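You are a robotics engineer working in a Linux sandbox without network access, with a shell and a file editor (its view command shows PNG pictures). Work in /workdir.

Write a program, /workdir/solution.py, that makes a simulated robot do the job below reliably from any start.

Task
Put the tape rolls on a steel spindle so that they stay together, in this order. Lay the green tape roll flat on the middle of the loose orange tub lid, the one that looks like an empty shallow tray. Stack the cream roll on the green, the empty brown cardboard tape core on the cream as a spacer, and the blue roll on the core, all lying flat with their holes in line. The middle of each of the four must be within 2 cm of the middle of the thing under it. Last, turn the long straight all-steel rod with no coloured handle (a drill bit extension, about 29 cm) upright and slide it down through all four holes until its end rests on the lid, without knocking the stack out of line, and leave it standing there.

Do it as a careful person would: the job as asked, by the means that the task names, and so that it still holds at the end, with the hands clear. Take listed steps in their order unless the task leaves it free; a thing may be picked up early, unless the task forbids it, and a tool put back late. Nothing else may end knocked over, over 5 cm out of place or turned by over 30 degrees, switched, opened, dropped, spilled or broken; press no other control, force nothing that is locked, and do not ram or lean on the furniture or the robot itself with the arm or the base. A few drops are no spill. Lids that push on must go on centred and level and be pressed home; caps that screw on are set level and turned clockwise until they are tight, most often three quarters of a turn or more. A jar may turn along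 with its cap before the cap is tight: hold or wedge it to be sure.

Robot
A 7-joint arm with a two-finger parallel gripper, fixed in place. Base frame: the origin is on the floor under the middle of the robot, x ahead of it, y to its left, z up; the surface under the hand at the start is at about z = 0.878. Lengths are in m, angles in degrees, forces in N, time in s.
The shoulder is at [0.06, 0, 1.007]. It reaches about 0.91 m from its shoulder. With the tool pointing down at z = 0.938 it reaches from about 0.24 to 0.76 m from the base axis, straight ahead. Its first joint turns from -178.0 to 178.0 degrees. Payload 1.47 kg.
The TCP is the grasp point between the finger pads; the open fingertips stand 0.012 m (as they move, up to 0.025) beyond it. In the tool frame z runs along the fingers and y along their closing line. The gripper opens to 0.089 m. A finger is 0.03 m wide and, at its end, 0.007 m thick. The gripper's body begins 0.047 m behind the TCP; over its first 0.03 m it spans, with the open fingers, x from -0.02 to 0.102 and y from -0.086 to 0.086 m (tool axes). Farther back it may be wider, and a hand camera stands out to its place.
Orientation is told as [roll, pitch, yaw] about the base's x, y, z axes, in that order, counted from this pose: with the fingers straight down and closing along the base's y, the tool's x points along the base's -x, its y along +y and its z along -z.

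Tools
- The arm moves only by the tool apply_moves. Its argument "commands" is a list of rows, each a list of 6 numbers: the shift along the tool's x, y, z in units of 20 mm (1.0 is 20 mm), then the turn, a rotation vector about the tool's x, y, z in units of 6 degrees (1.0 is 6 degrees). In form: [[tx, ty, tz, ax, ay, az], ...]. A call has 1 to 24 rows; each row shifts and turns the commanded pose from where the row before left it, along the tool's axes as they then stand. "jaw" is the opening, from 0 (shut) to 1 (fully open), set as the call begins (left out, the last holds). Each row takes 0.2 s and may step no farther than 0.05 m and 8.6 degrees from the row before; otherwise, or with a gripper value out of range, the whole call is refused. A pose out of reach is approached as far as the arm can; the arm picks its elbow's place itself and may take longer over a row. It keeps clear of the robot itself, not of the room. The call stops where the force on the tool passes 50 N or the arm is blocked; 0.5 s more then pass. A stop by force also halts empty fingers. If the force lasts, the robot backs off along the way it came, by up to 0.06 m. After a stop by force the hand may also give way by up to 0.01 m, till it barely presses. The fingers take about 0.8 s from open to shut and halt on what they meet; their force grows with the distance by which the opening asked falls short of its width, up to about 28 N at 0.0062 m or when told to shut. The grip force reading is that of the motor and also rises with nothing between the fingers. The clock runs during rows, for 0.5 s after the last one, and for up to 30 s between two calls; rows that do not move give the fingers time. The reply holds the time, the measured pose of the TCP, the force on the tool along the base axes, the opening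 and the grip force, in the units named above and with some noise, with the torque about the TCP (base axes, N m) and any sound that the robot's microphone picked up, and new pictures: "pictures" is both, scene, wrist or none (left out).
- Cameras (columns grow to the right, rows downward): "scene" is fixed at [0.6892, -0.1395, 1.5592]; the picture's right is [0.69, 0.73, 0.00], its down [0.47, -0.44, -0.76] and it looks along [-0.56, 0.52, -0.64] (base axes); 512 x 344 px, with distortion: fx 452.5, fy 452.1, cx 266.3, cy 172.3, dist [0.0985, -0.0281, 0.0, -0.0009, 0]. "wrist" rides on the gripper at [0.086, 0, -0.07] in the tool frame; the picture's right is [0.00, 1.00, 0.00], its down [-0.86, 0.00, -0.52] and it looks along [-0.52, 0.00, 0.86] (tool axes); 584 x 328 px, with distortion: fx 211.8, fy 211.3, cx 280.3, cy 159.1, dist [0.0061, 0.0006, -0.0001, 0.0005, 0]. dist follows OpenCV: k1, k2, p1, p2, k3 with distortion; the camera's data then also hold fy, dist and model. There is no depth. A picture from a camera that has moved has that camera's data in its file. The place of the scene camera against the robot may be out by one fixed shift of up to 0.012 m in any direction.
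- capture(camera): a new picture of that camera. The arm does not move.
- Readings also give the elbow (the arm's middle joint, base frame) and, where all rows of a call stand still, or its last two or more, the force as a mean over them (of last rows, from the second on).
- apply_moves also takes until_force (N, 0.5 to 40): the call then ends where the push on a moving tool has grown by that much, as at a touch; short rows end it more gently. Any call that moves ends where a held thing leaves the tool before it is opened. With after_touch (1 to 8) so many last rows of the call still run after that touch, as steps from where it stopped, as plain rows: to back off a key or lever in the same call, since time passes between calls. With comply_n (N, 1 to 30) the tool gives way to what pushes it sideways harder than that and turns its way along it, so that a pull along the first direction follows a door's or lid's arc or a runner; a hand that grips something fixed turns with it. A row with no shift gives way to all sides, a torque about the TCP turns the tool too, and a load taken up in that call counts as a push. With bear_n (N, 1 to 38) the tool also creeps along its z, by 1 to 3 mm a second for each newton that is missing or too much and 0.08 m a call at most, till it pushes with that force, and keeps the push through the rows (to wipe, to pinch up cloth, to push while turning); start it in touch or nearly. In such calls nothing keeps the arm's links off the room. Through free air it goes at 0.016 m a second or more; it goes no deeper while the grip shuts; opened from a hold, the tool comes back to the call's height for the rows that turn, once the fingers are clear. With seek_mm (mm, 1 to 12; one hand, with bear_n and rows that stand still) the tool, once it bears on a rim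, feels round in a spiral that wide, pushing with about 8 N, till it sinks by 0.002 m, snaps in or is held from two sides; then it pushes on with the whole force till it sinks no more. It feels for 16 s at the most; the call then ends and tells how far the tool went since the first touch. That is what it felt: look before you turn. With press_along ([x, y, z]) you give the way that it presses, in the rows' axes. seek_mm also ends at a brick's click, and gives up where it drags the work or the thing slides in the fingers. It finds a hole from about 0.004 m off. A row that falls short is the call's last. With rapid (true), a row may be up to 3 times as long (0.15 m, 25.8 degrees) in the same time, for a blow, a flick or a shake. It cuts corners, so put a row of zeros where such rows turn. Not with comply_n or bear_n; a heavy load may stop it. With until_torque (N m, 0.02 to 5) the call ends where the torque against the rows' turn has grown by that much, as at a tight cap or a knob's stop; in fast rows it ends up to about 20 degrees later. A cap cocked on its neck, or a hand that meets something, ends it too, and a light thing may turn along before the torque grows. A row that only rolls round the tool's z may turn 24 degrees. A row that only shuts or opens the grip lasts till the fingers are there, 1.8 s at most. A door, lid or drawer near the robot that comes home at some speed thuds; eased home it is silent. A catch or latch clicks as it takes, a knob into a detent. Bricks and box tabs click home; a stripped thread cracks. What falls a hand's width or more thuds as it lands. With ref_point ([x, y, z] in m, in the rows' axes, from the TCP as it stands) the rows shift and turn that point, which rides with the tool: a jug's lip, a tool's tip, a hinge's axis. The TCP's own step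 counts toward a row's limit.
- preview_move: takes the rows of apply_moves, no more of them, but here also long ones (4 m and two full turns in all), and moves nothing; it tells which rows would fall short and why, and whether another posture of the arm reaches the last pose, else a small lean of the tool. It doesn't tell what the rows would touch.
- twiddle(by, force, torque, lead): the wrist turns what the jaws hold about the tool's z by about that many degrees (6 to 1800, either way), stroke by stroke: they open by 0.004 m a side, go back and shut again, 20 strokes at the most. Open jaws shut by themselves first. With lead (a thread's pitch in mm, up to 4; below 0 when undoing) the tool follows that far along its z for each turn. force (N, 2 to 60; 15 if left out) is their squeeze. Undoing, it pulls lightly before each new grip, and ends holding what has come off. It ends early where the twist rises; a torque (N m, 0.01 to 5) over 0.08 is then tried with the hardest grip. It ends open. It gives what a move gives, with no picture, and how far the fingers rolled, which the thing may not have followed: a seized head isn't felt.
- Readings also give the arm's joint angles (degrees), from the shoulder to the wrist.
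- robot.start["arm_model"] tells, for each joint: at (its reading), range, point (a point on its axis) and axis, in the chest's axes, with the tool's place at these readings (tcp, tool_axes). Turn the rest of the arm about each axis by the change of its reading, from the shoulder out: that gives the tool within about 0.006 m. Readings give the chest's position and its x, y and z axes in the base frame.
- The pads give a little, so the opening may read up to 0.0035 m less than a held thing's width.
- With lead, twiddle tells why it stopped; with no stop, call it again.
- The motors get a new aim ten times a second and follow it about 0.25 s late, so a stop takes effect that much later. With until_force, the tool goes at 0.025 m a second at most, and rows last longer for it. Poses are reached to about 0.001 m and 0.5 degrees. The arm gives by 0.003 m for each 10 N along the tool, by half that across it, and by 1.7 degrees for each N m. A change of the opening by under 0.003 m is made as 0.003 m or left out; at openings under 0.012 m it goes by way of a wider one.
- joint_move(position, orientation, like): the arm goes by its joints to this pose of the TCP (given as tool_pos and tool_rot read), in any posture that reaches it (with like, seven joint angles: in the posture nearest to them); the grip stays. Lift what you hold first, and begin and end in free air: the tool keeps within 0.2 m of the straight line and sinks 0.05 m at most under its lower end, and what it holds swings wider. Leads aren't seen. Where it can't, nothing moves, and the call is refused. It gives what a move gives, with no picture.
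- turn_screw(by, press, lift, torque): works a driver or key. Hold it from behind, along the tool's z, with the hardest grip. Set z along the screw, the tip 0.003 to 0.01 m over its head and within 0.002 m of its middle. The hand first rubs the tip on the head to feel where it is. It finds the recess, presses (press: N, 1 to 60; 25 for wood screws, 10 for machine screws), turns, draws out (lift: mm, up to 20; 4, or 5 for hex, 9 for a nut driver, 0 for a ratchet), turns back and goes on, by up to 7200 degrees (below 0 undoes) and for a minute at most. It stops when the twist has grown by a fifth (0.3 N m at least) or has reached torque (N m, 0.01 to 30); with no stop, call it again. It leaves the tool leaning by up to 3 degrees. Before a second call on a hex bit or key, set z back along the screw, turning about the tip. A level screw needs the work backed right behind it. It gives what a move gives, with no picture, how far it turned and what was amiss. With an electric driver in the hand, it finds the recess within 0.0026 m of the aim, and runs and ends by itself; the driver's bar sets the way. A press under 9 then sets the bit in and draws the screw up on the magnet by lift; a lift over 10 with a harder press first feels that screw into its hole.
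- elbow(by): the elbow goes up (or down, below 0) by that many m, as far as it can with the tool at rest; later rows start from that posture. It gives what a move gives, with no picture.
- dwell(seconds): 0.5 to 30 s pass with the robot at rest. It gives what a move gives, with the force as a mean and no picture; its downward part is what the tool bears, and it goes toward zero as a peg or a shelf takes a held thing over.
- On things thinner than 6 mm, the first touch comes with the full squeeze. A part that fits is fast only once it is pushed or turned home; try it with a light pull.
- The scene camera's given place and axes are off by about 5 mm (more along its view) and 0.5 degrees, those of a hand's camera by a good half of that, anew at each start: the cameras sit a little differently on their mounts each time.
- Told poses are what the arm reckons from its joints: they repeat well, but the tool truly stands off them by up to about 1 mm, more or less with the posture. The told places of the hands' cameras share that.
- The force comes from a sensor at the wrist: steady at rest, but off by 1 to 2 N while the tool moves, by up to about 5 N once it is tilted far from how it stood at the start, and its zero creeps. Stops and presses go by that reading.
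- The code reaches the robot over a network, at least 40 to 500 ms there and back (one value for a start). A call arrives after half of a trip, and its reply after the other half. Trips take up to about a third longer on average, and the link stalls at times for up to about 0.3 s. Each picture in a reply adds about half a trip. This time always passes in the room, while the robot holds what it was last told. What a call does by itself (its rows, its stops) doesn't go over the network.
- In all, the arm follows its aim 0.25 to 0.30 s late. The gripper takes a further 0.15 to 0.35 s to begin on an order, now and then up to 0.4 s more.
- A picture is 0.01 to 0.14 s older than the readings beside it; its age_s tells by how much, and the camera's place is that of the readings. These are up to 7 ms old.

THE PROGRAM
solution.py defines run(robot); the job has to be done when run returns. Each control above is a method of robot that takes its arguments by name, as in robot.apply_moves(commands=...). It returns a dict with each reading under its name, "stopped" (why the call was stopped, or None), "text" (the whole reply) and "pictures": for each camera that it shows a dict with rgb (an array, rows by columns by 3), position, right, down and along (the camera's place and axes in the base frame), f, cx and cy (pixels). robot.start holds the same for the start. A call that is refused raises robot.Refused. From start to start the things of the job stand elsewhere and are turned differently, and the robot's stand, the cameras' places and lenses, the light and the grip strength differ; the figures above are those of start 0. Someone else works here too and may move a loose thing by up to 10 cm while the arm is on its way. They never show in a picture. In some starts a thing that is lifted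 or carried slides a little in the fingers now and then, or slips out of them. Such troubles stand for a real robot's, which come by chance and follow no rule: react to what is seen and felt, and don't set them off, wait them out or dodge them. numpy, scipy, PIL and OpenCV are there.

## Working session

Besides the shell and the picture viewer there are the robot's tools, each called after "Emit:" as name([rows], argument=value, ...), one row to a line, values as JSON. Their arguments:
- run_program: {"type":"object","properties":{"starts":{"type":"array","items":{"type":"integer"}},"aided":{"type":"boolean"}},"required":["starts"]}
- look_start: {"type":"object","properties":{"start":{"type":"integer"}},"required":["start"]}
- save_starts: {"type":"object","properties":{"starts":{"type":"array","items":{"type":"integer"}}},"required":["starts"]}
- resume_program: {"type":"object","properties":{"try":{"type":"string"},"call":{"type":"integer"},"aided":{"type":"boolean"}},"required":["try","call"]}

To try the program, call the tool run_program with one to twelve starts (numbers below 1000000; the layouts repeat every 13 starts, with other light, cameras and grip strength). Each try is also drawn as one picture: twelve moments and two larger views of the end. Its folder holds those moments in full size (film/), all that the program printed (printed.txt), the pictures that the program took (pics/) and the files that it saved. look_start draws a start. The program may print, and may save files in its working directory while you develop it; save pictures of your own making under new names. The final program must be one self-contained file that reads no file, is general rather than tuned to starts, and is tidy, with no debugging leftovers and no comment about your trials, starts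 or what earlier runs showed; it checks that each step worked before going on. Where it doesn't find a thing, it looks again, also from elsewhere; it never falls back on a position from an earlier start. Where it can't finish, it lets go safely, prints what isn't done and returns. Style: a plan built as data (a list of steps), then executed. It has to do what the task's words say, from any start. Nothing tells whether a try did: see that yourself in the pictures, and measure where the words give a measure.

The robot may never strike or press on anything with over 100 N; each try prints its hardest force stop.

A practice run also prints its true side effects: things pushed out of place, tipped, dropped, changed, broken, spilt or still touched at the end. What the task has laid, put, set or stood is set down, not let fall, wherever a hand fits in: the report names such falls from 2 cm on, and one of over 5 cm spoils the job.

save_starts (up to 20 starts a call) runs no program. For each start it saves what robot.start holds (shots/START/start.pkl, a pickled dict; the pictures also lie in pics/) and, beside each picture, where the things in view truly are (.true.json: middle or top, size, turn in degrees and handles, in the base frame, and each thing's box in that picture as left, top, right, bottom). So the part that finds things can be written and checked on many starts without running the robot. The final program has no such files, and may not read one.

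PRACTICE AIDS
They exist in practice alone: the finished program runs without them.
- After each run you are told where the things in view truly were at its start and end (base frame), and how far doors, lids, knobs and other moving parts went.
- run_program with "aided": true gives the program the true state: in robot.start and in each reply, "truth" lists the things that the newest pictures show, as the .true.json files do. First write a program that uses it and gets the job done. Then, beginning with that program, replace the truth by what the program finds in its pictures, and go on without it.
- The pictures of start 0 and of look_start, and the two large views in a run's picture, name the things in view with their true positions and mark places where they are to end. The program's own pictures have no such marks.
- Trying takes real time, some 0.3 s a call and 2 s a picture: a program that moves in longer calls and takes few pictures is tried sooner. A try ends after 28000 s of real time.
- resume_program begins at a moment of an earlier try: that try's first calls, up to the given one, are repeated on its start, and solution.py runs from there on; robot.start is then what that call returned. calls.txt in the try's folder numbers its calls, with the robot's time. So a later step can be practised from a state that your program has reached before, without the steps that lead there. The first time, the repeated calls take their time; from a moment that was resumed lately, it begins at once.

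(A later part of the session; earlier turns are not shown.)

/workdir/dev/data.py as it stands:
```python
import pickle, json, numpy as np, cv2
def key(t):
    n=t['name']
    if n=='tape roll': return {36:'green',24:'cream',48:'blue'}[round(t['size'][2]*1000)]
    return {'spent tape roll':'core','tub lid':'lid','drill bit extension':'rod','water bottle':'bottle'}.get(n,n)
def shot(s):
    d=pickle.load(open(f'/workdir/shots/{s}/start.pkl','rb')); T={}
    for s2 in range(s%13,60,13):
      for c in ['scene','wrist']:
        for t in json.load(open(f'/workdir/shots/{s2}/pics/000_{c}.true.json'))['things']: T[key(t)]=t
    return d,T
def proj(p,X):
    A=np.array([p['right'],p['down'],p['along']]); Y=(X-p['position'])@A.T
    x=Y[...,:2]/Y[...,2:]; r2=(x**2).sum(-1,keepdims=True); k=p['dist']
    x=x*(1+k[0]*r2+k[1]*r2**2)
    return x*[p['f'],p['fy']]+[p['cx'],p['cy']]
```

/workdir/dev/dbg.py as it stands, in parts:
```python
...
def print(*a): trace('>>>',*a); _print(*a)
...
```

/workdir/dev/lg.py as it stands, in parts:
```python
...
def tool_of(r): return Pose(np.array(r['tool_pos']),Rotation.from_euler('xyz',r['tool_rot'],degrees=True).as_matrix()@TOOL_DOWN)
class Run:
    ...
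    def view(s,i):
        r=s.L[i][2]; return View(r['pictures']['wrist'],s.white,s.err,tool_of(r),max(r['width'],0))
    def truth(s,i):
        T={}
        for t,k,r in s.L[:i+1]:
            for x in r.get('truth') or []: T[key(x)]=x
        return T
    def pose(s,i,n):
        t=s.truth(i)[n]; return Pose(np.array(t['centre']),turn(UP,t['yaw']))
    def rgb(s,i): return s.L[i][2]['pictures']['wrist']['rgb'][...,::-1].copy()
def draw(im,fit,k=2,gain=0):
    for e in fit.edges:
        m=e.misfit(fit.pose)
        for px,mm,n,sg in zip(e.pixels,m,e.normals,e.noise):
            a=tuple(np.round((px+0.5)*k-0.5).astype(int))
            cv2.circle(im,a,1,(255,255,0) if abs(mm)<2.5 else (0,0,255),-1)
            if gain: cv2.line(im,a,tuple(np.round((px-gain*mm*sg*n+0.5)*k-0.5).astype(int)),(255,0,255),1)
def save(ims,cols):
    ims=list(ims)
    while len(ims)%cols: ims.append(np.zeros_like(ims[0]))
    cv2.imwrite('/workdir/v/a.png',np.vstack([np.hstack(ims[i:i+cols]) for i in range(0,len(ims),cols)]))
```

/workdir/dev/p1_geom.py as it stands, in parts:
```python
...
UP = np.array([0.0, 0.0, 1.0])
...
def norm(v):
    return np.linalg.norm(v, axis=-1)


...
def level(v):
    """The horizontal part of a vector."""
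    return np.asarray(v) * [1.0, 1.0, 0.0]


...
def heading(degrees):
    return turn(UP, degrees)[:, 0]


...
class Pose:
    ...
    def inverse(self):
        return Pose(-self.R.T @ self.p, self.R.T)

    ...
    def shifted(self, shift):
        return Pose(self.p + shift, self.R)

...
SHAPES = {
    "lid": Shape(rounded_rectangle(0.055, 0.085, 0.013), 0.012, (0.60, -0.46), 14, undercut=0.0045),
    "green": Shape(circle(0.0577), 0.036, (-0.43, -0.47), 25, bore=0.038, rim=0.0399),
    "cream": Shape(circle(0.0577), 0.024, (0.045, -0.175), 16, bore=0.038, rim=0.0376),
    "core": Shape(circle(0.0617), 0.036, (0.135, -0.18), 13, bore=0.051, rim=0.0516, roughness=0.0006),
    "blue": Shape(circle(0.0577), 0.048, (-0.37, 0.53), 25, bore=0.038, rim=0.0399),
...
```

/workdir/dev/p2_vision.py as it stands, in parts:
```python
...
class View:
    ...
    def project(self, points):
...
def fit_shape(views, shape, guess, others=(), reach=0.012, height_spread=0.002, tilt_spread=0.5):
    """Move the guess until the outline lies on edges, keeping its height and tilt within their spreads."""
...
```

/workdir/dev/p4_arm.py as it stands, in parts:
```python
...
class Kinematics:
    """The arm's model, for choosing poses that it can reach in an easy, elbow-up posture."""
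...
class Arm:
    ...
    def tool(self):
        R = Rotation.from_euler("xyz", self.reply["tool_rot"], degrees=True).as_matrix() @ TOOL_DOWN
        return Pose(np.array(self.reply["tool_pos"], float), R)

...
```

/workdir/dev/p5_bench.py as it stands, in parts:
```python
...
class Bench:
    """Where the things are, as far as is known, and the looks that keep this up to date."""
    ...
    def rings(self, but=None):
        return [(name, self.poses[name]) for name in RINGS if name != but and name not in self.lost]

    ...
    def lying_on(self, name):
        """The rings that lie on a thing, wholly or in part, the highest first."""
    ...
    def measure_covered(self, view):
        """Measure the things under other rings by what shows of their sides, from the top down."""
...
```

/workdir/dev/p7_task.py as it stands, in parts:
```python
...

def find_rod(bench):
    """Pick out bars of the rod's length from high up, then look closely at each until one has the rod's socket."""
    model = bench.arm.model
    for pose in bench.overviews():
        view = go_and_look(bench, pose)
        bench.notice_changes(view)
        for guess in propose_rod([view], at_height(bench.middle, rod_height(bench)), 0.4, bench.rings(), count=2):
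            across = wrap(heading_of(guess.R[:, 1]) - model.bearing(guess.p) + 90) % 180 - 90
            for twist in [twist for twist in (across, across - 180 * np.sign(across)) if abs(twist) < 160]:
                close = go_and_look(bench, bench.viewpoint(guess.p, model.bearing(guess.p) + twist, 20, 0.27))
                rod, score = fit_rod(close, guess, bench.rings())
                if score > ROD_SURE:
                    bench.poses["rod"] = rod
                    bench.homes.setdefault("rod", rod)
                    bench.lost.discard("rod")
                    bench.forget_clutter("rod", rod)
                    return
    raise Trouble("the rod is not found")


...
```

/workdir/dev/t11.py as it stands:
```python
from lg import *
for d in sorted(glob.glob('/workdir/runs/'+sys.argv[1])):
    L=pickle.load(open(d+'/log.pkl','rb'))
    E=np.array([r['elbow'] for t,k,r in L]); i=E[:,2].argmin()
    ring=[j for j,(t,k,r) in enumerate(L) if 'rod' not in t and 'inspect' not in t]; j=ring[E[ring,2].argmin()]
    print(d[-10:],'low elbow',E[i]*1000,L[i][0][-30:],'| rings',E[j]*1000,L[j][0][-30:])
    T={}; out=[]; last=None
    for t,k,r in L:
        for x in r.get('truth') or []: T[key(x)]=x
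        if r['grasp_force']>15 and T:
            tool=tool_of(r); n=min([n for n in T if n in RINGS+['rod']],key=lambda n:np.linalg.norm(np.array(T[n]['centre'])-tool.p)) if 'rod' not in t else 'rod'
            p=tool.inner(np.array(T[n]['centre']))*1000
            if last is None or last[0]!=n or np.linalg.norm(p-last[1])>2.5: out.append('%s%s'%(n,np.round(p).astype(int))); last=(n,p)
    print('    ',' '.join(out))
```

Emit:
run_program(starts=[8,9,10,11,12,13,14,15], aided=true)

```text
start 8: the program ran to its end; ended at 272 s after 129 calls; force stops 0; side effects: none; picture: runs/010_start8/film.png
truly, at the start (base frame, m): tape roll middle [0.325, 0.17, 0.916], turned 45.0 degrees; tub lid middle [0.191, 0.272, 0.903], turned 131.0 degrees; tape roll middle [0.113, 0.382, 0.909], turned 45.0 degrees; spent tape roll middle [0.419, 0.277, 0.916], turned 45.0 degrees; tape roll middle [0.488, 0.431, 0.922], turned 45.0 degrees; drill bit extension middle [0.309, 0.448, 0.904], turned 22.0 degrees; water bottle cap middle [0.033, 0.459, 1.095], turned 65.0 degrees; water bottle middle [0.034, 0.458, 0.992], turned 65.0 degrees; small mixing paddle middle [0.119, 0.542, 0.909], turned -39.0 degrees; half sandpaper sheet middle [-0.025, 0.64, 0.975], its own corners [[-0.024, 0.533, 0.975], [0.078, 0.669, 0.975], [-0.025, 0.747, 0.976], [-0.128, 0.611, 0.975]], 100% lying open; spare cabinet panel middle [0.398, 0.504, 0.888], turned 44.0 degrees; patch compound tub middle [-0.018, 0.647, 0.926], turned 49.0 degrees
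truly, at the end (base frame, m): tape roll middle [0.191, 0.271, 0.927], turned 55.0 degrees; tub lid middle [0.191, 0.273, 0.903], turned 131.0 degrees; tape roll middle [0.192, 0.27, 0.957], turned 33.0 degrees; spent tape roll middle [0.194, 0.272, 0.987], turned 158.0 degrees; tape roll middle [0.194, 0.271, 1.029], turned 0.0 degrees; drill bit extension middle [0.195, 0.273, 1.046], turned -132.0 degrees; nail set middle [0.569, 0.336, 0.905], turned -17.0 degrees; sandpaper pack middle [0.571, -0.006, 0.882], turned 43.0 degrees; hose swivel middle [0.612, 0.4, 0.913], turned 25.0 degrees; spare cabinet panel middle [0.398, 0.504, 0.888], turned 44.0 degrees; water bottle cap middle [0.033, 0.459, 1.095], turned 65.0 degrees; nut driver middle [0.587, 0.495, 0.908], turned 31.0 degrees; water bottle middle [0.034, 0.459, 0.992], turned 65.0 degrees
truly, parts that move: grey caulking gun trigger turns from 0 (shut) to 26 (open) degrees: -0 at the start, -0 to -0 on the way, -0 at the end
Done.

start 9: the program ran to its end; ended at 235 s after 127 calls; force stops 0; side effects: none; picture: runs/010_start9/film.png
truly, at the start (base frame, m): tape roll middle [0.325, 0.17, 0.916], turned 45.0 degrees; tub lid middle [0.204, 0.272, 0.903], turned -34.0 degrees; tape roll middle [0.113, 0.382, 0.909], turned 45.0 degrees; spent tape roll middle [0.419, 0.277, 0.916], turned 45.0 degrees; tape roll middle [0.488, 0.431, 0.922], turned 45.0 degrees; drill bit extension middle [0.309, 0.448, 0.904], turned 22.0 degrees; spray bottle trigger middle [0.687, 0.131, 0.982], turned to -0.0 degrees (shut 0.0, open 24.0); sandpaper pack middle [0.571, -0.006, 0.882], turned 43.0 degrees; nail set middle [0.569, 0.336, 0.905], turned -17.0 degrees;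 sandpaper scrap middle [0.653, -0.161, 0.879], its own corners [[0.654, -0.208, 0.878], [0.7, -0.162, 0.878], [0.651, -0.113, 0.878], [0.605, -0.159, 0.878]], 100% lying open; spray bottle middle [0.72, 0.14, 0.887], turned -165.0 degrees; hose swivel middle [0.612, 0.399, 0.913], turned 25.0 degrees
truly, at the end (base frame, m): tape roll middle [0.206, 0.275, 0.927], turned 49.0 degrees; tub lid middle [0.204, 0.272, 0.903], turned -34.0 degrees; tape roll middle [0.216, 0.275, 0.957], turned 58.0 degrees; spent tape roll middle [0.206, 0.273, 0.987], turned 113.0 degrees; tape roll middle [0.206, 0.271, 1.029], turned 4.0 degrees; drill bit extension middle [0.2, 0.278, 1.046], turned -120.0 degrees; nail set middle [0.569, 0.336, 0.905], turned -17.0 degrees; sandpaper pack middle [0.571, -0.006, 0.882], turned 43.0 degrees; spare cabinet panel middle [0.398, 0.504, 0.888], turned 44.0 degrees; nut driver middle [0.587, 0.495, 0.908], turned 31.0 degrees; water bottle cap middle [0.033, 0.459, 1.095], turned 65.0 degrees
truly, parts that move: spray bottle trigger turns from 0 (shut) to 24 (open) degrees: -0 at the start, -0 to -0 on the way, -0 at the end
Done.

start 10: the program ran to its end; ended at 235 s after 131 calls; force stops 0; side effects: none; picture: runs/010_start10/film.png
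truly, at the start (base frame, m): tape roll middle [0.431, 0.134, 0.916], turned 45.0 degrees; tub lid middle [0.307, 0.204, 0.903], turned -44.0 degrees; tape roll middle [0.219, 0.347, 0.909], turned 45.0 degrees; spent tape roll middle [0.525, 0.242, 0.916], turned 45.0 degrees; tape roll middle [0.594, 0.396, 0.922], turned 45.0 degrees; drill bit extension middle [0.415, 0.413, 0.904], turned 22.0 degrees; water bottle cap middle [0.139, 0.423, 1.095], turned 65.0 degrees; water bottle middle [0.14, 0.423, 0.992], turned 65.0 degrees; small mixing paddle middle [0.225, 0.507, 0.909], turned -39.0 degrees; half sandpaper sheet middle [0.081, 0.605, 0.975], its own corners [[0.082, 0.498, 0.975], [0.184, 0.633, 0.975], [0.081, 0.712, 0.976], [-0.022, 0.576, 0.975]], 100% lying open; patch compound tub middle [0.088, 0.612, 0.926], turned 49.0 degrees; spare cabinet panel middle [0.504, 0.469, 0.888], turned 44.0 degrees
truly, at the end (base frame, m): tape roll middle [0.305, 0.202, 0.927], turned 72.0 degrees; tub lid middle [0.307, 0.204, 0.903], turned -44.0 degrees; tape roll middle [0.308, 0.2, 0.957], turned 26.0 degrees; spent tape roll middle [0.309, 0.199, 0.987], turned 56.0 degrees; tape roll middle [0.309, 0.197, 1.029], turned 44.0 degrees; drill bit extension middle [0.31, 0.194, 1.046], turned -142.0 degrees; nail set middle [0.675, 0.301, 0.905], turned -17.0 degrees
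truly, parts that move: spray bottle trigger turns from 0 (shut) to 24 (open) degrees: -0 at the start, -0 to -0 on the way, -0 at the end; grey caulking gun trigger turns from 0 (shut) to 26 (open) degrees: -0 at the start, -0 to -0 on the way, -0 at the end
stack the core on the cream roll: the core one is not where it was
Done.

start 11: the program ran to its end; ended at 266 s after 148 calls; force stops 0; side effects: none; picture: runs/010_start11/film.png
truly, at the start (base frame, m): tape roll middle [0.396, 0.17, 0.916], turned 45.0 degrees; tub lid middle [0.304, 0.29, 0.903], turned 135.0 degrees; tape roll middle [0.162, 0.34, 0.909], turned -54.0 degrees; spent tape roll middle [0.49, 0.277, 0.916], turned 45.0 degrees; tape roll middle [0.559, 0.431, 0.922], turned 45.0 degrees; drill bit extension middle [0.38, 0.448, 0.904], turned 22.0 degrees; water bottle cap middle [0.104, 0.459, 1.095], turned 65.0 degrees; water bottle middle [0.104, 0.458, 0.992], turned 65.0 degrees; small mixing paddle middle [0.189, 0.542, 0.909], turned -39.0 degrees; half sandpaper sheet middle [0.046, 0.64, 0.975], its own corners [[0.047, 0.533, 0.975], [0.149, 0.669, 0.975], [0.045, 0.747, 0.976], [-0.057, 0.611, 0.975]], 100% lying open; patch compound tub middle [0.053, 0.647, 0.926], turned 49.0 degrees
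truly, at the end (base frame, m): tape roll middle [0.306, 0.289, 0.927], turned 89.0 degrees; tub lid middle [0.305, 0.29, 0.903], turned 134.0 degrees; tape roll middle [0.307, 0.289, 0.957], turned -2.0 degrees; spent tape roll middle [0.309, 0.292, 0.987], turned 54.0 degrees; tape roll middle [0.308, 0.292, 1.029], turned 63.0 degrees; drill bit extension middle [0.308, 0.291, 1.046], turned -131.0 degrees; nail set middle [0.64, 0.336, 0.905], turned -17.0 degrees; hose swivel middle [0.682, 0.399, 0.913], turned 25.0 degrees; spare cabinet panel middle [0.469, 0.504, 0.888], turned 44.0 degrees; nut driver middle [0.658, 0.495, 0.908], turned 31.0 degrees; water bottle cap middle [0.104, 0.459, 1.095], turned 65.0 degrees
truly, parts that move: grey caulking gun trigger turns from 0 (shut) to 26 (open) degrees: -0 at the start, -0 to -0 on the way, -0 at the end
Done.

start 12: the program ran to its end; ended at 233 s after 129 calls; force stops 0; side effects: none; picture: runs/010_start12/film.png
truly, at the start (base frame, m): tape roll middle [0.457, 0.107, 0.916], turned 142.0 degrees; tub lid middle [0.339, 0.255, 0.903], turned 135.0 degrees; tape roll middle [0.219, 0.346, 0.909], turned 45.0 degrees; spent tape roll middle [0.525, 0.242, 0.916], turned 45.0 degrees; tape roll middle [0.594, 0.396, 0.922], turned 45.0 degrees; drill bit extension middle [0.415, 0.413, 0.904], turned 22.0 degrees; sandpaper pack middle [0.677, -0.041, 0.882], turned 43.0 degrees; spray bottle trigger middle [0.793, 0.096, 0.982], turned to -0.0 degrees (shut 0.0, open 24.0)
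truly, at the end (base frame, m): tape roll middle [0.34, 0.253, 0.927], turned -161.0 degrees; tub lid middle [0.34, 0.255, 0.903], turned 135.0 degrees; tape roll middle [0.341, 0.254, 0.957], turned 66.0 degrees; spent tape roll middle [0.342, 0.255, 0.987], turned 56.0 degrees; tape roll middle [0.341, 0.255, 1.029], turned 47.0 degrees; drill bit extension middle [0.342, 0.255, 1.046], turned -138.0 degrees; nail set middle [0.675, 0.3, 0.905], turned -17.0 degrees; sandpaper pack middle [0.677, -0.041, 0.882], turned 43.0 degrees; spray bottle trigger middle [0.793, 0.096, 0.982], turned to -0.0 degrees (shut 0.0, open 24.0); hose swivel middle [0.718, 0.364, 0.913], turned 25.0 degrees; spare cabinet panel middle [0.504, 0.469, 0.888], turned 44.0 degrees; water bottle cap middle [0.14, 0.423, 1.095], turned 65.0 degrees
truly, parts that move: spray bottle trigger turns from 0 (shut) to 24 (open) degrees: -0 at the start, -0 to -0 on the way, -0 at the end
Done.

start 13: the program ran to its end; ended at 264 s after 129 calls; force stops 0; side effects: none; picture: runs/010_start13/film.png
truly, at the start (base frame, m): tape roll middle [0.325, 0.17, 0.916], turned 45.0 degrees; tub lid middle [0.233, 0.29, 0.903], turned 135.0 degrees; tape roll middle [0.123, 0.369, 0.909], turned 53.0 degrees; spent tape roll middle [0.419, 0.277, 0.916], turned 45.0 degrees; tape roll middle [0.488, 0.431, 0.922], turned 45.0 degrees; drill bit extension middle [0.309, 0.448, 0.904], turned 22.0 degrees; water bottle cap middle [0.033, 0.459, 1.095], turned 65.0 degrees; water bottle middle [0.034, 0.458, 0.992], turned 65.0 degrees; spare cabinet panel middle [0.398, 0.504, 0.888], turned 44.0 degrees; small mixing paddle middle [0.119, 0.542, 0.909], turned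 -39.0 degrees; nail set middle [0.569, 0.336, 0.905], turned -17.0 degrees; spray wand middle [0.347, 0.713, 0.915], turned 13.0 degrees; nut driver middle [0.587, 0.495, 0.908], turned 31.0 degrees; hose swivel middle [0.612, 0.399, 0.913], turned 25.0 degrees; half sandpaper sheet middle [-0.025, 0.64, 0.975], its own corners [[-0.024, 0.533, 0.975], [0.078, 0.669, 0.975], [-0.025, 0.747, 0.976], [-0.128, 0.611, 0.975]], 100% lying open
truly, at the end (base frame, m): tape roll middle [0.233, 0.289, 0.927], turned 68.0 degrees; tub lid middle [0.234, 0.29, 0.903], turned 135.0 degrees; tape roll middle [0.234, 0.29, 0.957], turned 86.0 degrees; spent tape roll middle [0.234, 0.29, 0.987], turned 57.0 degrees; tape roll middle [0.232, 0.29, 1.029], turned 11.0 degrees; drill bit extension middle [0.233, 0.29, 1.046], turned -135.0 degrees; nail set middle [0.569, 0.336, 0.905], turned -17.0 degrees; hose swivel middle [0.612, 0.4, 0.913], turned 25.0 degrees; spare cabinet panel middle [0.398, 0.504, 0.888], turned 44.0 degrees; nut driver middle [0.587, 0.495, 0.908], turned 31.0 degrees; water bottle cap middle [0.033, 0.459, 1.095], turned 65.0 degrees; spray gun extension middle [0.648, 0.507, 0.919], turned 33.0 degrees
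truly, parts that move: spray bottle trigger turns from 0 (shut) to 24 (open) degrees: -0 at the start, -0 to -0 on the way, -0 at the end; grey caulking gun trigger turns from 0 (shut) to 26 (open) degrees: -0 at the start, -0 to -0 on the way, -0 at the end
Done.

start 14: the program ran to its end; ended at 261 s after 148 calls; force stops 0; side effects: none; picture: runs/010_start14/film.png
truly, at the start (base frame, m): tape roll middle [0.361, 0.205, 0.916], turned 45.0 degrees; tub lid middle [0.269, 0.325, 0.903], turned 135.0 degrees; tape roll middle [0.188, 0.44, 0.909], turned -140.0 degrees; spent tape roll middle [0.455, 0.313, 0.916], turned 45.0 degrees; tape roll middle [0.523, 0.467, 0.922], turned 45.0 degrees; drill bit extension middle [0.344, 0.484, 0.904], turned 22.0 degrees; water bottle cap middle [0.069, 0.494, 1.095], turned 65.0 degrees; water bottle middle [0.069, 0.494, 0.992], turned 65.0 degrees; half sandpaper sheet middle [0.011, 0.675, 0.975], its own corners [[0.011, 0.568, 0.975], [0.114, 0.704, 0.975], [0.01, 0.782, 0.976], [-0.092, 0.647, 0.975]], 100% lying open; patch compound tub middle [0.018, 0.682, 0.926], turned 49.0 degrees; small mixing paddle middle [0.154, 0.578, 0.909], turned -39.0 degrees
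truly, at the end (base frame, m): tape roll middle [0.273, 0.322, 0.927], turned 90.0 degrees; tub lid middle [0.271, 0.324, 0.903], turned 133.0 degrees; tape roll middle [0.275, 0.321, 0.957], turned -176.0 degrees; spent tape roll middle [0.277, 0.322, 0.987], turned 55.0 degrees; tape roll middle [0.276, 0.321, 1.029], turned 56.0 degrees; drill bit extension middle [0.278, 0.318, 1.046], turned -140.0 degrees; nail set middle [0.605, 0.371, 0.905], turned -17.0 degrees; spray bottle trigger middle [0.723, 0.167, 0.982], turned to -0.0 degrees (shut 0.0, open 24.0); sandpaper pack middle [0.607, 0.03, 0.882], turned 43.0 degrees; hose swivel middle [0.647, 0.435, 0.913], turned 25.0 degrees; spare cabinet panel middle [0.434, 0.539, 0.888], turned 44.0 degrees; nut driver middle [0.622, 0.53, 0.908], turned 31.0 degrees; spray bottle middle [0.755, 0.175, 0.887], turned -165.0 degrees
truly, parts that move: spray bottle trigger turns from 0 (shut) to 24 (open) degrees: -0 at the start, -0 to -0 on the way, -0 at the end
Done.

start 15: the program ran to its end; ended at 259 s after 129 calls; force stops 0; side effects: none; picture: runs/010_start15/film.png
truly, at the start (base frame, m): tape roll middle [0.431, 0.205, 0.916], turned 45.0 degrees; tub lid middle [0.304, 0.28, 0.903], turned 136.0 degrees; tape roll middle [0.219, 0.417, 0.909], turned 45.0 degrees; spent tape roll middle [0.525, 0.313, 0.916], turned 45.0 degrees; tape roll middle [0.594, 0.467, 0.922], turned 45.0 degrees; drill bit extension middle [0.415, 0.484, 0.904], turned 22.0 degrees; water bottle cap middle [0.14, 0.494, 1.095], turned 65.0 degrees
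truly, at the end (base frame, m): tape roll middle [0.304, 0.278, 0.927], turned 80.0 degrees; tub lid middle [0.304, 0.281, 0.903], turned 136.0 degrees; tape roll middle [0.308, 0.278, 0.957], turned 20.0 degrees; spent tape roll middle [0.311, 0.279, 0.987], turned 60.0 degrees; tape roll middle [0.311, 0.278, 1.029], turned 48.0 degrees; drill bit extension middle [0.313, 0.278, 1.046], turned -133.0 degrees; sandpaper pack middle [0.677, 0.03, 0.882], turned 43.0 degrees; nail set middle [0.675, 0.371, 0.905], turned -17.0 degrees; spray bottle trigger middle [0.793, 0.167, 0.982], turned to -0.0 degrees (shut 0.0, open 24.0); hose swivel middle [0.718, 0.435, 0.913], turned 25.0 degrees; spare cabinet panel middle [0.504, 0.539, 0.888], turned 44.0 degrees
truly, parts that move: spray bottle trigger turns from 0 (shut) to 24 (open) degrees: -0 at the start, -0 to -0 on the way, -0 at the end; grey caulking gun trigger turns from 0 (shut) to 26 (open) degrees: -0 at the start, -0 to -0 on the way, -0 at the end
Done.
```

```bash
cd /workdir/dev; python t11.py '010_*'; echo; grep -n -e 'true cream' -e 'measure True cream' -e 'held cream' -e 'true core' -e 'measure True core' ../runs/010_start9/trace.txt | cut -c1-140; grep -B7 -A3 '>>> stack' ../runs/010_start10/trace.txt | cut -c1-170
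```

```text
10_start10 low elbow [ 167.1 -261.2 1101.9] stand_rod/travel | rings [ 208.1  130.  1230. ] stack_ring/pick_ring/take/grip
     green[  1 -44  13] cream[  1 -45  19] core[  0 -54  12] blue[  0 -45  18] rod[-54   0  20] rod[-57   0  20]
10_start11 low elbow [ 196.   134.  1234.9] stack_ring/pick_ring/take | rings [ 196.   134.  1234.9] stack_ring/pick_ring/take
     green[  0 -45  13] cream[ -1 -45  19] core[  1 -54  13] blue[-1 45 17] rod[-41   0  20]
10_start12 low elbow [ 208.1  131.1 1230. ] stack_ring/pick_ring/take | rings [ 208.1  131.1 1230. ] stack_ring/pick_ring/take
     green[  0 -45  14] cream[  1 -45  19] core[  0 -54  15] blue[-1 45 18] rod[-51  -1  20] rod[-52   1  19]
10_start13 low elbow [ 179.  -253.9 1106.1] stand_rod/travel | rings [ 168.2  129.8 1252.1] stack_ring/pick_ring/take
     green[ -1 -45  13] cream[  0 -45  19] core[  0 -55  12] blue[ -1 -45  17] rod[-51   0  19]
10_start14 low elbow [ 184.  141. 1238.] stack_ring/pick_ring/take | rings [ 184.  141. 1238.] stack_ring/pick_ring/take
     green[  0 -45  13] cream[ -1 -46  19] core[  1 -54  13] blue[ 0 45 19] rod[-53   0  20]
10_start15 low elbow [ 243.1  172.  1166. ] stack_ring/pick_ring/travel | rings [ 243.1  172.  1166. ] stack_ring/pick_ring/travel
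     green[ -1 -46  13] cream[  0 -45  19] core[  0 -54  12] blue[  0 -46  16] blue[  0 -46  21] rod[-53   0  20]
010_start8 low elbow [ 174.  -264.9 1080.2] stand_rod/travel | rings [ 181.   131.2 1245. ] stack_ring/pick_ring/take
     green[  1 -45  13] cream[  1 -45  19] core[ 2 54 13] blue[  1 -44  17] rod[-51  -1  20]
010_start9 low elbow [ 241.9 -180.  1158.8] stand_rod/look_at_load/look | rings [ 176.   134.1 1246.2] stack_ring/pick_ring/take
     green[  0 -45  14] cream[  1 -45  20] core[ 0 55 13] blue[  1 -44  19] rod[-49   0  20] rod[-51   1  22]

70:     measure True cream [0.1133 0.3822 0.9106] tilt 0.0 err [0.3 0.2 1.6] true tilt 0
73:     measure True cream [0.1134 0.382  0.9107] tilt 0.0 err [0.4 0.  1.7] true tilt 0
78:     * true cream [0.113, 0.382, 0.924] 45.0 0
80:     held cream [0.1122 0.3823 0.9243] tilt 0.4 err [-0.8  0.3  0.3] true tilt 0 in hand [  0.  -45.3  20.1]
83:     * true cream [0.113, 0.382, 1.147] 45.0 0
85:     * true cream [0.183, 0.394, 0.983] 68.0 1
87:     held cream [0.1815 0.3949 0.984 ] tilt 0.2 err [-1.5  0.9  0. ] true tilt 1 in hand [  0.  -45.3  20.6]
90:     * true cream [0.204, 0.271, 0.978] 68.0 0
92:     held cream [0.2035 0.2721 0.9788] tilt 0.4 err [-0.5  1.1  0.8] true tilt 0 in hand [  0.  -45.3  20.1]
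95:     * true cream [0.204, 0.271, 0.971] 68.0 0
97:     * true cream [0.204, 0.271, 0.957] 68.0 1
101:     measure True cream [0.205  0.2717 0.9594] tilt 0.0 err [1.  0.7 2.4] true tilt 0
105:     measure True core [0.4191 0.2779 0.9173] tilt 0.0 err [0.1 0.9 1.3] true tilt 0
108:     measure True core [0.4189 0.2778 0.9175] tilt 0.0 err [-0.1  0.8  1.5] true tilt 0
113:     * true core [0.419, 0.277, 0.931] 45.0 0
118:     * true core [0.313, 0.207, 1.013] 113.0 0
121:     measure True cream [0.2052 0.2723 0.959 ] tilt 0.0 err [1.2 1.3 2. ] true tilt 0
123:     * true core [0.206, 0.272, 1.007] 113.0 0
128:     * true core [0.206, 0.272, 0.999] 113.0 0
131:     * true cream [0.216, 0.275, 0.957] 58.0 0
132:     * true core [0.206, 0.272, 0.987] 113.0 0
136:     measure True core [0.2064 0.2734 0.9888] tilt 0.0 err [0.4 1.4 1.8] true tilt 0
159:     measure True core [0.2054 0.2727 0.9886] tilt 0.0 err [-0.6  0.7  1.6] true tilt 0
     measure True cream [0.3089 0.1987 0.9588] tilt 0.0 err [ 0.9 -0.3  1.8] true tilt 0
     options 48 [-0.0419 -0.0419 -0.0418 -0.0418]
#62 stack_ring/pick_ring/travel 108.9 [0.5229, 0.2949, 1.007] [-0.1, -0.1, -175.5] F [0.2, 0.0, 0.3] w 0.032 0.1 q [45, 14, -14, 92, 4, 73, 25]  
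     * true core [0.504, 0.203, 0.916] 45.0 0
#63 stack_ring/pick_ring/look 109.7 [0.5225, 0.2949, 1.0071] [-0.2, -0.1, -175.5] F [0.0, 0.1, 0.0] w 0.032 0.1 q [45, 14, -14, 93, 4, 73, 25]  
     * true core [0.478, 0.156, 0.916] 45.0 0
     measure True core [0.4788 0.1547 0.9166] tilt 0.0 err [ 0.8 -1.3  0.6] true tilt 0
>>> stack the core on the cream roll: the core one is not where it was
     options 42 [-0.042  -0.042  -0.0417 -0.0417]
#64 stack_ring/pick_ring/travel 111.9 [0.4637, 0.102, 1.0094] [-0.1, -0.1, 164.9] F [0.2, -0.1, 0.1] w 0.032 0.0 q [41, -13, -24, 122, -5, 70, 34]  
#65 stack_ring/pick_ring/look 112.7 [0.4639, 0.1025, 1.0097] [-0.1, -0.1, 164.9] F [0.3, -0.2, 0.0] w 0.032 0.0 q [41, -13, -24, 122, -5, 70, 34]  
```

```bash
cd /workdir/runs; sed -n 117,140p 010_start9/trace.txt | cut -c1-210; grep -n 'covered' 010_start9/trace.txt | cut -c1-140; cd ../dev; python - <<'E'
from lg import *
r=Run('010_start9')
idx=[i for i in r.looks if 66<=i<=80]
print(idx,[r.L[i][0] for i in idx])
save([r.rgb(i) for i in idx[:4]],2)
E
```

```text
#71 stack_ring/place_ring/travel 125.0 [0.2656, 0.2349, 1.0261] [-0.1, 0.3, -119.9] F [-0.2, -0.4, -0.4] w 0.0148 21.7 q [66, -34, -13, 137, -8, 76, -4]  
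     * true core [0.313, 0.207, 1.013] 113.0 0
#72 stack_ring/place_ring/look_at_load/look 125.8 [0.266, 0.2352, 1.0261] [-0.2, 0.3, -120.0] F [-0.1, -0.2, -0.5] w 0.0148 21.6 q [66, -34, -14, 137, -8, 76, -4]  
     held core [0.313  0.2082 1.0142] tilt 0.4 err [-1.   1.2  1.2] true tilt 0 in hand [ 0.  54.2 11.7]
     measure True cream [0.2052 0.2723 0.959 ] tilt 0.0 err [1.2 1.3 2. ] true tilt 0
#73 stack_ring/place_ring/travel 127.9 [0.1581, 0.2999, 1.02] [0.1, -0.1, -120.0] F [-0.2, 0.0, -0.3] w 0.0148 22.5 q [72, -32, 0, 137, 0, 75, 12]  
     * true core [0.206, 0.272, 1.007] 113.0 0
#74 stack_ring/place_ring/look_at_load/look 128.7 [0.1585, 0.2995, 1.0198] [0.1, -0.1, -120.1] F [-0.2, -0.1, -0.3] w 0.0148 21.8 q [72, -32, 0, 138, 0, 75, 12]  
     held core [0.2054 0.2723 1.0083] tilt 0.1 err [-0.6  0.3  1.3] true tilt 0 in hand [ 0.  54.2 11.5]
     still cream True 0.99 67 [-0.5  0.1  0.4]
#75 stack_ring/place_ring/set_ring_down 129.8 [0.1585, 0.2997, 1.0127] [0.1, -0.1, -120.1] F [-0.2, 0.1, -0.5] w 0.0148 22.2 q [72, -32, 0, 138, 0, 74, 12]  
     * true core [0.206, 0.272, 0.999] 113.0 0
#76 stack_ring/place_ring/set_ring_down/lower 132.7 [0.1581, 0.3001, 0.9996] [0.1, -0.1, -120.1] F [-0.2, -0.1, -0.1] w 0.0148 21.7 q [72, -32, 0, 140, 0, 71, 12] stopped in row 12: the force on the tool change
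     * true green [0.206, 0.274, 0.927] 49.0 0
     * true cream [0.216, 0.275, 0.957] 58.0 0
     * true core [0.206, 0.272, 0.987] 113.0 0
#77 place_ring/set_ring_down/release/grip 134.1 [0.1581, 0.3001, 0.9996] [0.1, -0.1, -120.1] F [-0.3, 0.0, 0.0] w 0.032 0.0 q [72, -32, 0, 140, 0, 71, 12]  
#78 stack_ring/place_ring/set_ring_down/release 136.2 [0.1583, 0.2994, 1.0793] [0.1, -0.1, -120.1] F [-0.2, -0.1, -0.1] w 0.032 0.1 q [71, -32, 1, 128, 0, 84, 12]  
#79 stack_ring/place_ring/set_ring_down/look 137.0 [0.1583, 0.2995, 1.0793] [0.1, -0.1, -120.1] F [-0.3, -0.1, -0.1] w 0.032 0.0 q [71, -32, 1, 128, 0, 84, 12]  
     measure True core [0.2064 0.2734 0.9888] tilt 0.0 err [0.4 1.4 1.8] true tilt 0
     options 42 [-0.042  -0.0417 -0.0414 -0.0411]
#80 stack_ring/pick_ring/travel 140.2 [0.5113, 0.3938, 1.0193] [-0.2, 0.0, -150.1] F [-0.2, -0.1, -0.3] w 0.042 0.1 q [54, 26, -18, 75, 8, 80, 7]  
#81 stack_ring/pick_ring/look 141.0 [0.511, 0.3938, 1.0192] [-0.2, 0.0, -150.1] F [-0.2, 0.0, 0.1] w 0.042 0.0 q [54, 26, -18, 75, 8, 80, 7]  
     measure True blue [0.4882 0.4327 0.9233] tilt 0.0 err [0.2 1.7 1.3] true tilt 0
203:     covered lid [0.2026 0.271  0.9037] tilt 0.0 err [-1.4 -1.   0.7] true tilt 0
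204:     covered green [0.203  0.2719 0.929 ] tilt 0.0 err [-3.  -3.1  2. ] true tilt 0
205:     covered cream [0.2052 0.2723 0.959 ] tilt 0.0 err [-10.8  -2.7   2. ] true tilt 0
206:     covered core [0.2054 0.2727 0.9886] tilt 0.0 err [-0.6 -0.3  1.6] true tilt 0
207:     covered blue [0.2074 0.2716 1.0294] tilt 0.0 err [1.4 0.6 0.4] true tilt 0
225:     covered lid [0.2026 0.271  0.9037] tilt 0.0 err [-1.4 -1.   0.7] true tilt 0
226:     covered green [0.2071 0.2754 0.929 ] tilt 0.0 err [1.1 0.4 2. ] true tilt 0
227:     covered cream [0.2176 0.2764 0.9589] tilt 0.0 err [1.6 1.4 1.9] true tilt 0
228:     covered core [0.2054 0.2727 0.9886] tilt 0.0 err [-0.6 -0.3  1.6] true tilt 0
229:     covered blue [0.2074 0.2716 1.0294] tilt 0.0 err [1.4 0.6 0.4] true tilt 0
[70, 72, 74, 79] ['stack_ring/pick_ring/look_at_load/look', 'stack_ring/place_ring/look_at_load/look', 'stack_ring/place_ring/look_at_load/look', 'stack_ring/place_ring/set_ring_down/look']
```

View /workdir/v/a.png

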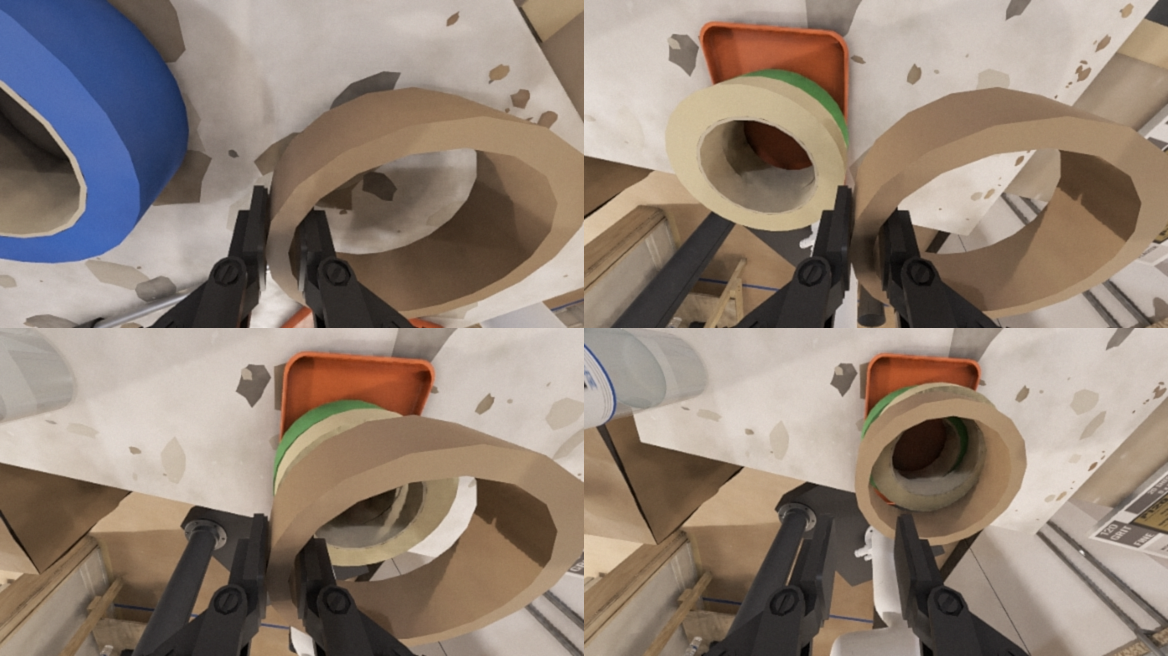

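```bash
cd /workdir/dev; python - <<'E'
from lg import *
ims=[]
for n in ('010_start9','010_start10','009_start3'):
    r=Run(n)
    idx=[i for i in r.looks if 'stand_rod' in r.L[i][0] and 'find_rod' not in r.L[i][0]]
    print(n,idx)
    for i in idx:
        im=r.rgb(i)[:,170:390].copy(); cv2.putText(im,str(i),(5,15),0,0.5,(0,0,255)); ims.append(im)
save(ims,6)
E
```

```text
010_start9 [104, 112, 117, 119, 123, 127]
010_start10 [107, 115, 121, 123, 127, 131]
009_start3 [106, 114, 118, 120, 124, 128]
```

View /workdir/v/a.png

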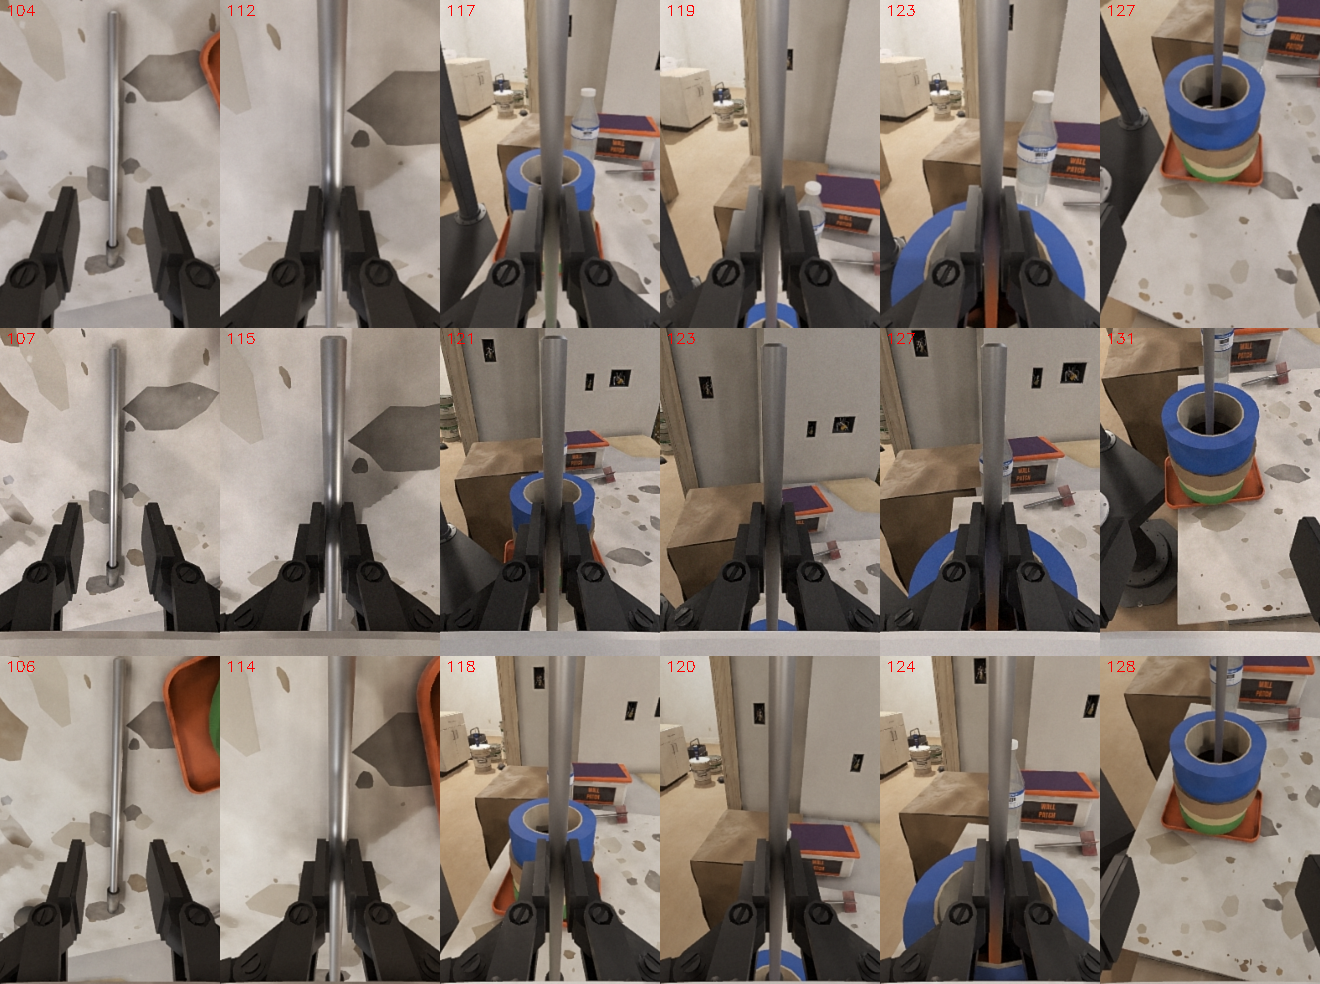

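```bash
cd /workdir/dev; cat >> lg.py <<'E'
class FakeArm: pass
def fake_bench(r,i,held=None):
    b=Bench.__new__(Bench); b.arm=FakeArm(); b.arm.tool=tool_of(r.L[i][2]); b.arm.model=Kinematics(r.L[0][2]); b.arm.opening=r.L[i][2]['width']; b.arm.reply=r.L[i][2]
    b.table=r.table; b.clutter=r.clutter; b.lost=set(); b.held=held; b.laid=Counter(); b.mount_error=r.err
    T=r.truth(i); b.poses={n:(r.pose(i,n) if n in T else Pose(*r.poses[n])) for n in SHAPES}; b.homes={n:Pose(*r.poses[n]) for n in SHAPES}
    if held: b.in_hand=b.arm.tool.inverse()@b.poses[held] if held!='rod' else None
    return b
E
cat > t12.py <<'E'
from lg import *
rng=np.random.default_rng(0)
order=['lid','green','cream','core','blue']
res={}
for d in sorted(glob.glob('/workdir/runs/010_*')):
    r=Run(d.split('/')[-1])
    for i in r.looks:
        tag=r.L[i][0]
        kind='post' if 'set_ring_down/look' in tag else 'inspect' if 'inspect' in tag else 'over' if 'find_rod' in tag and r.L[i][2]['tool_pos'][2]>1.2 else None
        if not kind: continue
        v=r.view(i); b=fake_bench(r,i); true=dict(b.poses)
        st=[n for n in order if n=='lid' or n in b.lying_on('lid')]
        for n in ([st[-2]] if kind=='post' else st[:-1]):
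            for mag in (0,0.012,0.025):
                b.poses={k:p.shifted(0.001*UP) for k,p in true.items()}
                b.poses[n]=b.poses[n].shifted(mag*heading(rng.uniform(0,360)))
                b.measure_covered(v)
                res.setdefault((kind,n,mag),[]).append(norm(level(b.poses[n].p-true[n].p))*1000)
for k,e in sorted(res.items()): print(k,np.round(e).astype(int))
E
python t12.py
```

```text
('inspect', 'core', 0) [0 0 0 0 0 0 0 0]
('inspect', 'core', 0.012) [12 12  1 12 12  1  1  1]
('inspect', 'core', 0.025) [25 25  1 25 25  1  1  1]
('inspect', 'cream', 0) [0 0 0 0 0 0 0 0]
('inspect', 'cream', 0.012) [12 12 12 12  2 12 12  2]
('inspect', 'cream', 0.025) [25 25 25 25  2 25 25  2]
('inspect', 'green', 0) [0 0 0 0 0 0 0 0]
('inspect', 'green', 0.012) [2 1 0 1 2 1 2 1]
('inspect', 'green', 0.025) [2 1 1 1 2 1 2 1]
('inspect', 'lid', 0) [0 0 0 0 0 0 0 0]
('inspect', 'lid', 0.012) [5 0 0 1 2 6 2 2]
('inspect', 'lid', 0.025) [2 0 0 1 2 2 2 2]
('over', 'core', 0) [0 0 0 0 0 0 0 0]
('over', 'core', 0.012) [12 12 12 12 12 12 12 12]
('over', 'core', 0.025) [25 25 25 25 25 25 25 25]
('over', 'cream', 0) [0 0 0 0 0 0 0 0]
('over', 'cream', 0.012) [12 12 12 12 12 12 12 12]
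('over', 'cream', 0.025) [25 25 25 25 25 25 25 25]
('over', 'green', 0) [0 0 0 0 0 0 0 0]
('over', 'green', 0.012) [12 12 12 12 12 12 12 12]
('over', 'green', 0.025) [25 25 25 25 25 25 25 25]
('over', 'lid', 0) [0 0 0 0 0 0 0 0]
('over', 'lid', 0.012) [ 1  2  1  1  2  0 12  2]
('over', 'lid', 0.025) [1 2 1 1 2 0 1 2]
('post', 'core', 0) [0 0 0 0 0 0 0 0]
('post', 'core', 0.012) [ 2 12  1  0  2  0  1  0]
('post', 'core', 0.025) [ 2 25  1  0  2  0  1  0]
('post', 'cream', 0) [0 0 0 0 0 0 0 0]
('post', 'cream', 0.012) [ 2  1 12 12  2  1  2  2]
('post', 'cream', 0.025) [ 2  1 25 25  2  1  2  2]
('post', 'green', 0) [0 0 0 0 0 0 0 0]
('post', 'green', 0.012) [12 12 12 12 12 12 12 12]
('post', 'green', 0.025) [25 25 25 25 25 25 25 25]
('post', 'lid', 0) [0 0 0 0 0 0 0 0 0 0]
('post', 'lid', 0.012) [1 1 1 0 0 1 1 1 0 1]
('post', 'lid', 0.025) [1 1 1 0 0 1 1 1 0 1]
```

```bash
cd /workdir/dev; cat > t13.py <<'E'
from lg import *
order=['lid','green','cream','core','blue']
res={}; ims=[]
for d in sorted(glob.glob('/workdir/runs/010_*')):
    r=Run(d.split('/')[-1])
    for i in r.looks:
        tag=r.L[i][0]
        kind='post' if 'set_ring_down/look' in tag else 'inspect' if 'inspect' in tag else None
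        if not kind: continue
        v=r.view(i); b=fake_bench(r,i)
        st=[n for n in order if n=='lid' or n in b.lying_on('lid')]
        im=r.rgb(i); im=cv2.resize(im,None,fx=2,fy=2,interpolation=cv2.INTER_CUBIC)
        for n in ([st[-2]] if kind=='post' else st[:-1]):
            f=fit_shape([v],SHAPES[n],b.poses[n].shifted(0.001*UP),b.rings(but=n))
            res.setdefault((kind,n),[]).append('%d/%d'%(f.count,f.edges[0].expected)); draw(im,f)
        c=np.round(v.project(b.poses[st[-1]].p)*2).astype(int)
        if d[-2:] in('10','11') and len(st)>2: ims.append(cv2.getRectSubPix(im,(320,400),(float(c[0]),float(c[1]+40))))
for k,e in sorted(res.items()): print(k,' '.join(e))
save(ims[:8],4)
E
python t13.py
```

```text
('inspect', 'core') 23/41 24/35 25/35 25/45 23/35 26/35 25/34 24/33
('inspect', 'cream') 22/36 22/31 22/32 23/34 24/33 22/31 23/29 30/38
('inspect', 'green') 30/30 30/30 30/30 29/30 30/30 29/30 30/30 24/25
('inspect', 'lid') 59/64 60/61 57/59 56/59 51/58 56/60 53/58 59/64
('post', 'core') 21/25 19/27 22/28 23/27 22/26 19/27 21/24 20/23
('post', 'cream') 51/72 55/72 42/72 40/69 58/72 58/72 52/66 68/93
('post', 'green') 0/11 16/31 17/17 19/24 20/40 0/0 16/16 16/19
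('post', 'lid') 65/66 65/65 65/65 62/65 63/65 64/65 61/64 63/64 63/64 63/66
```

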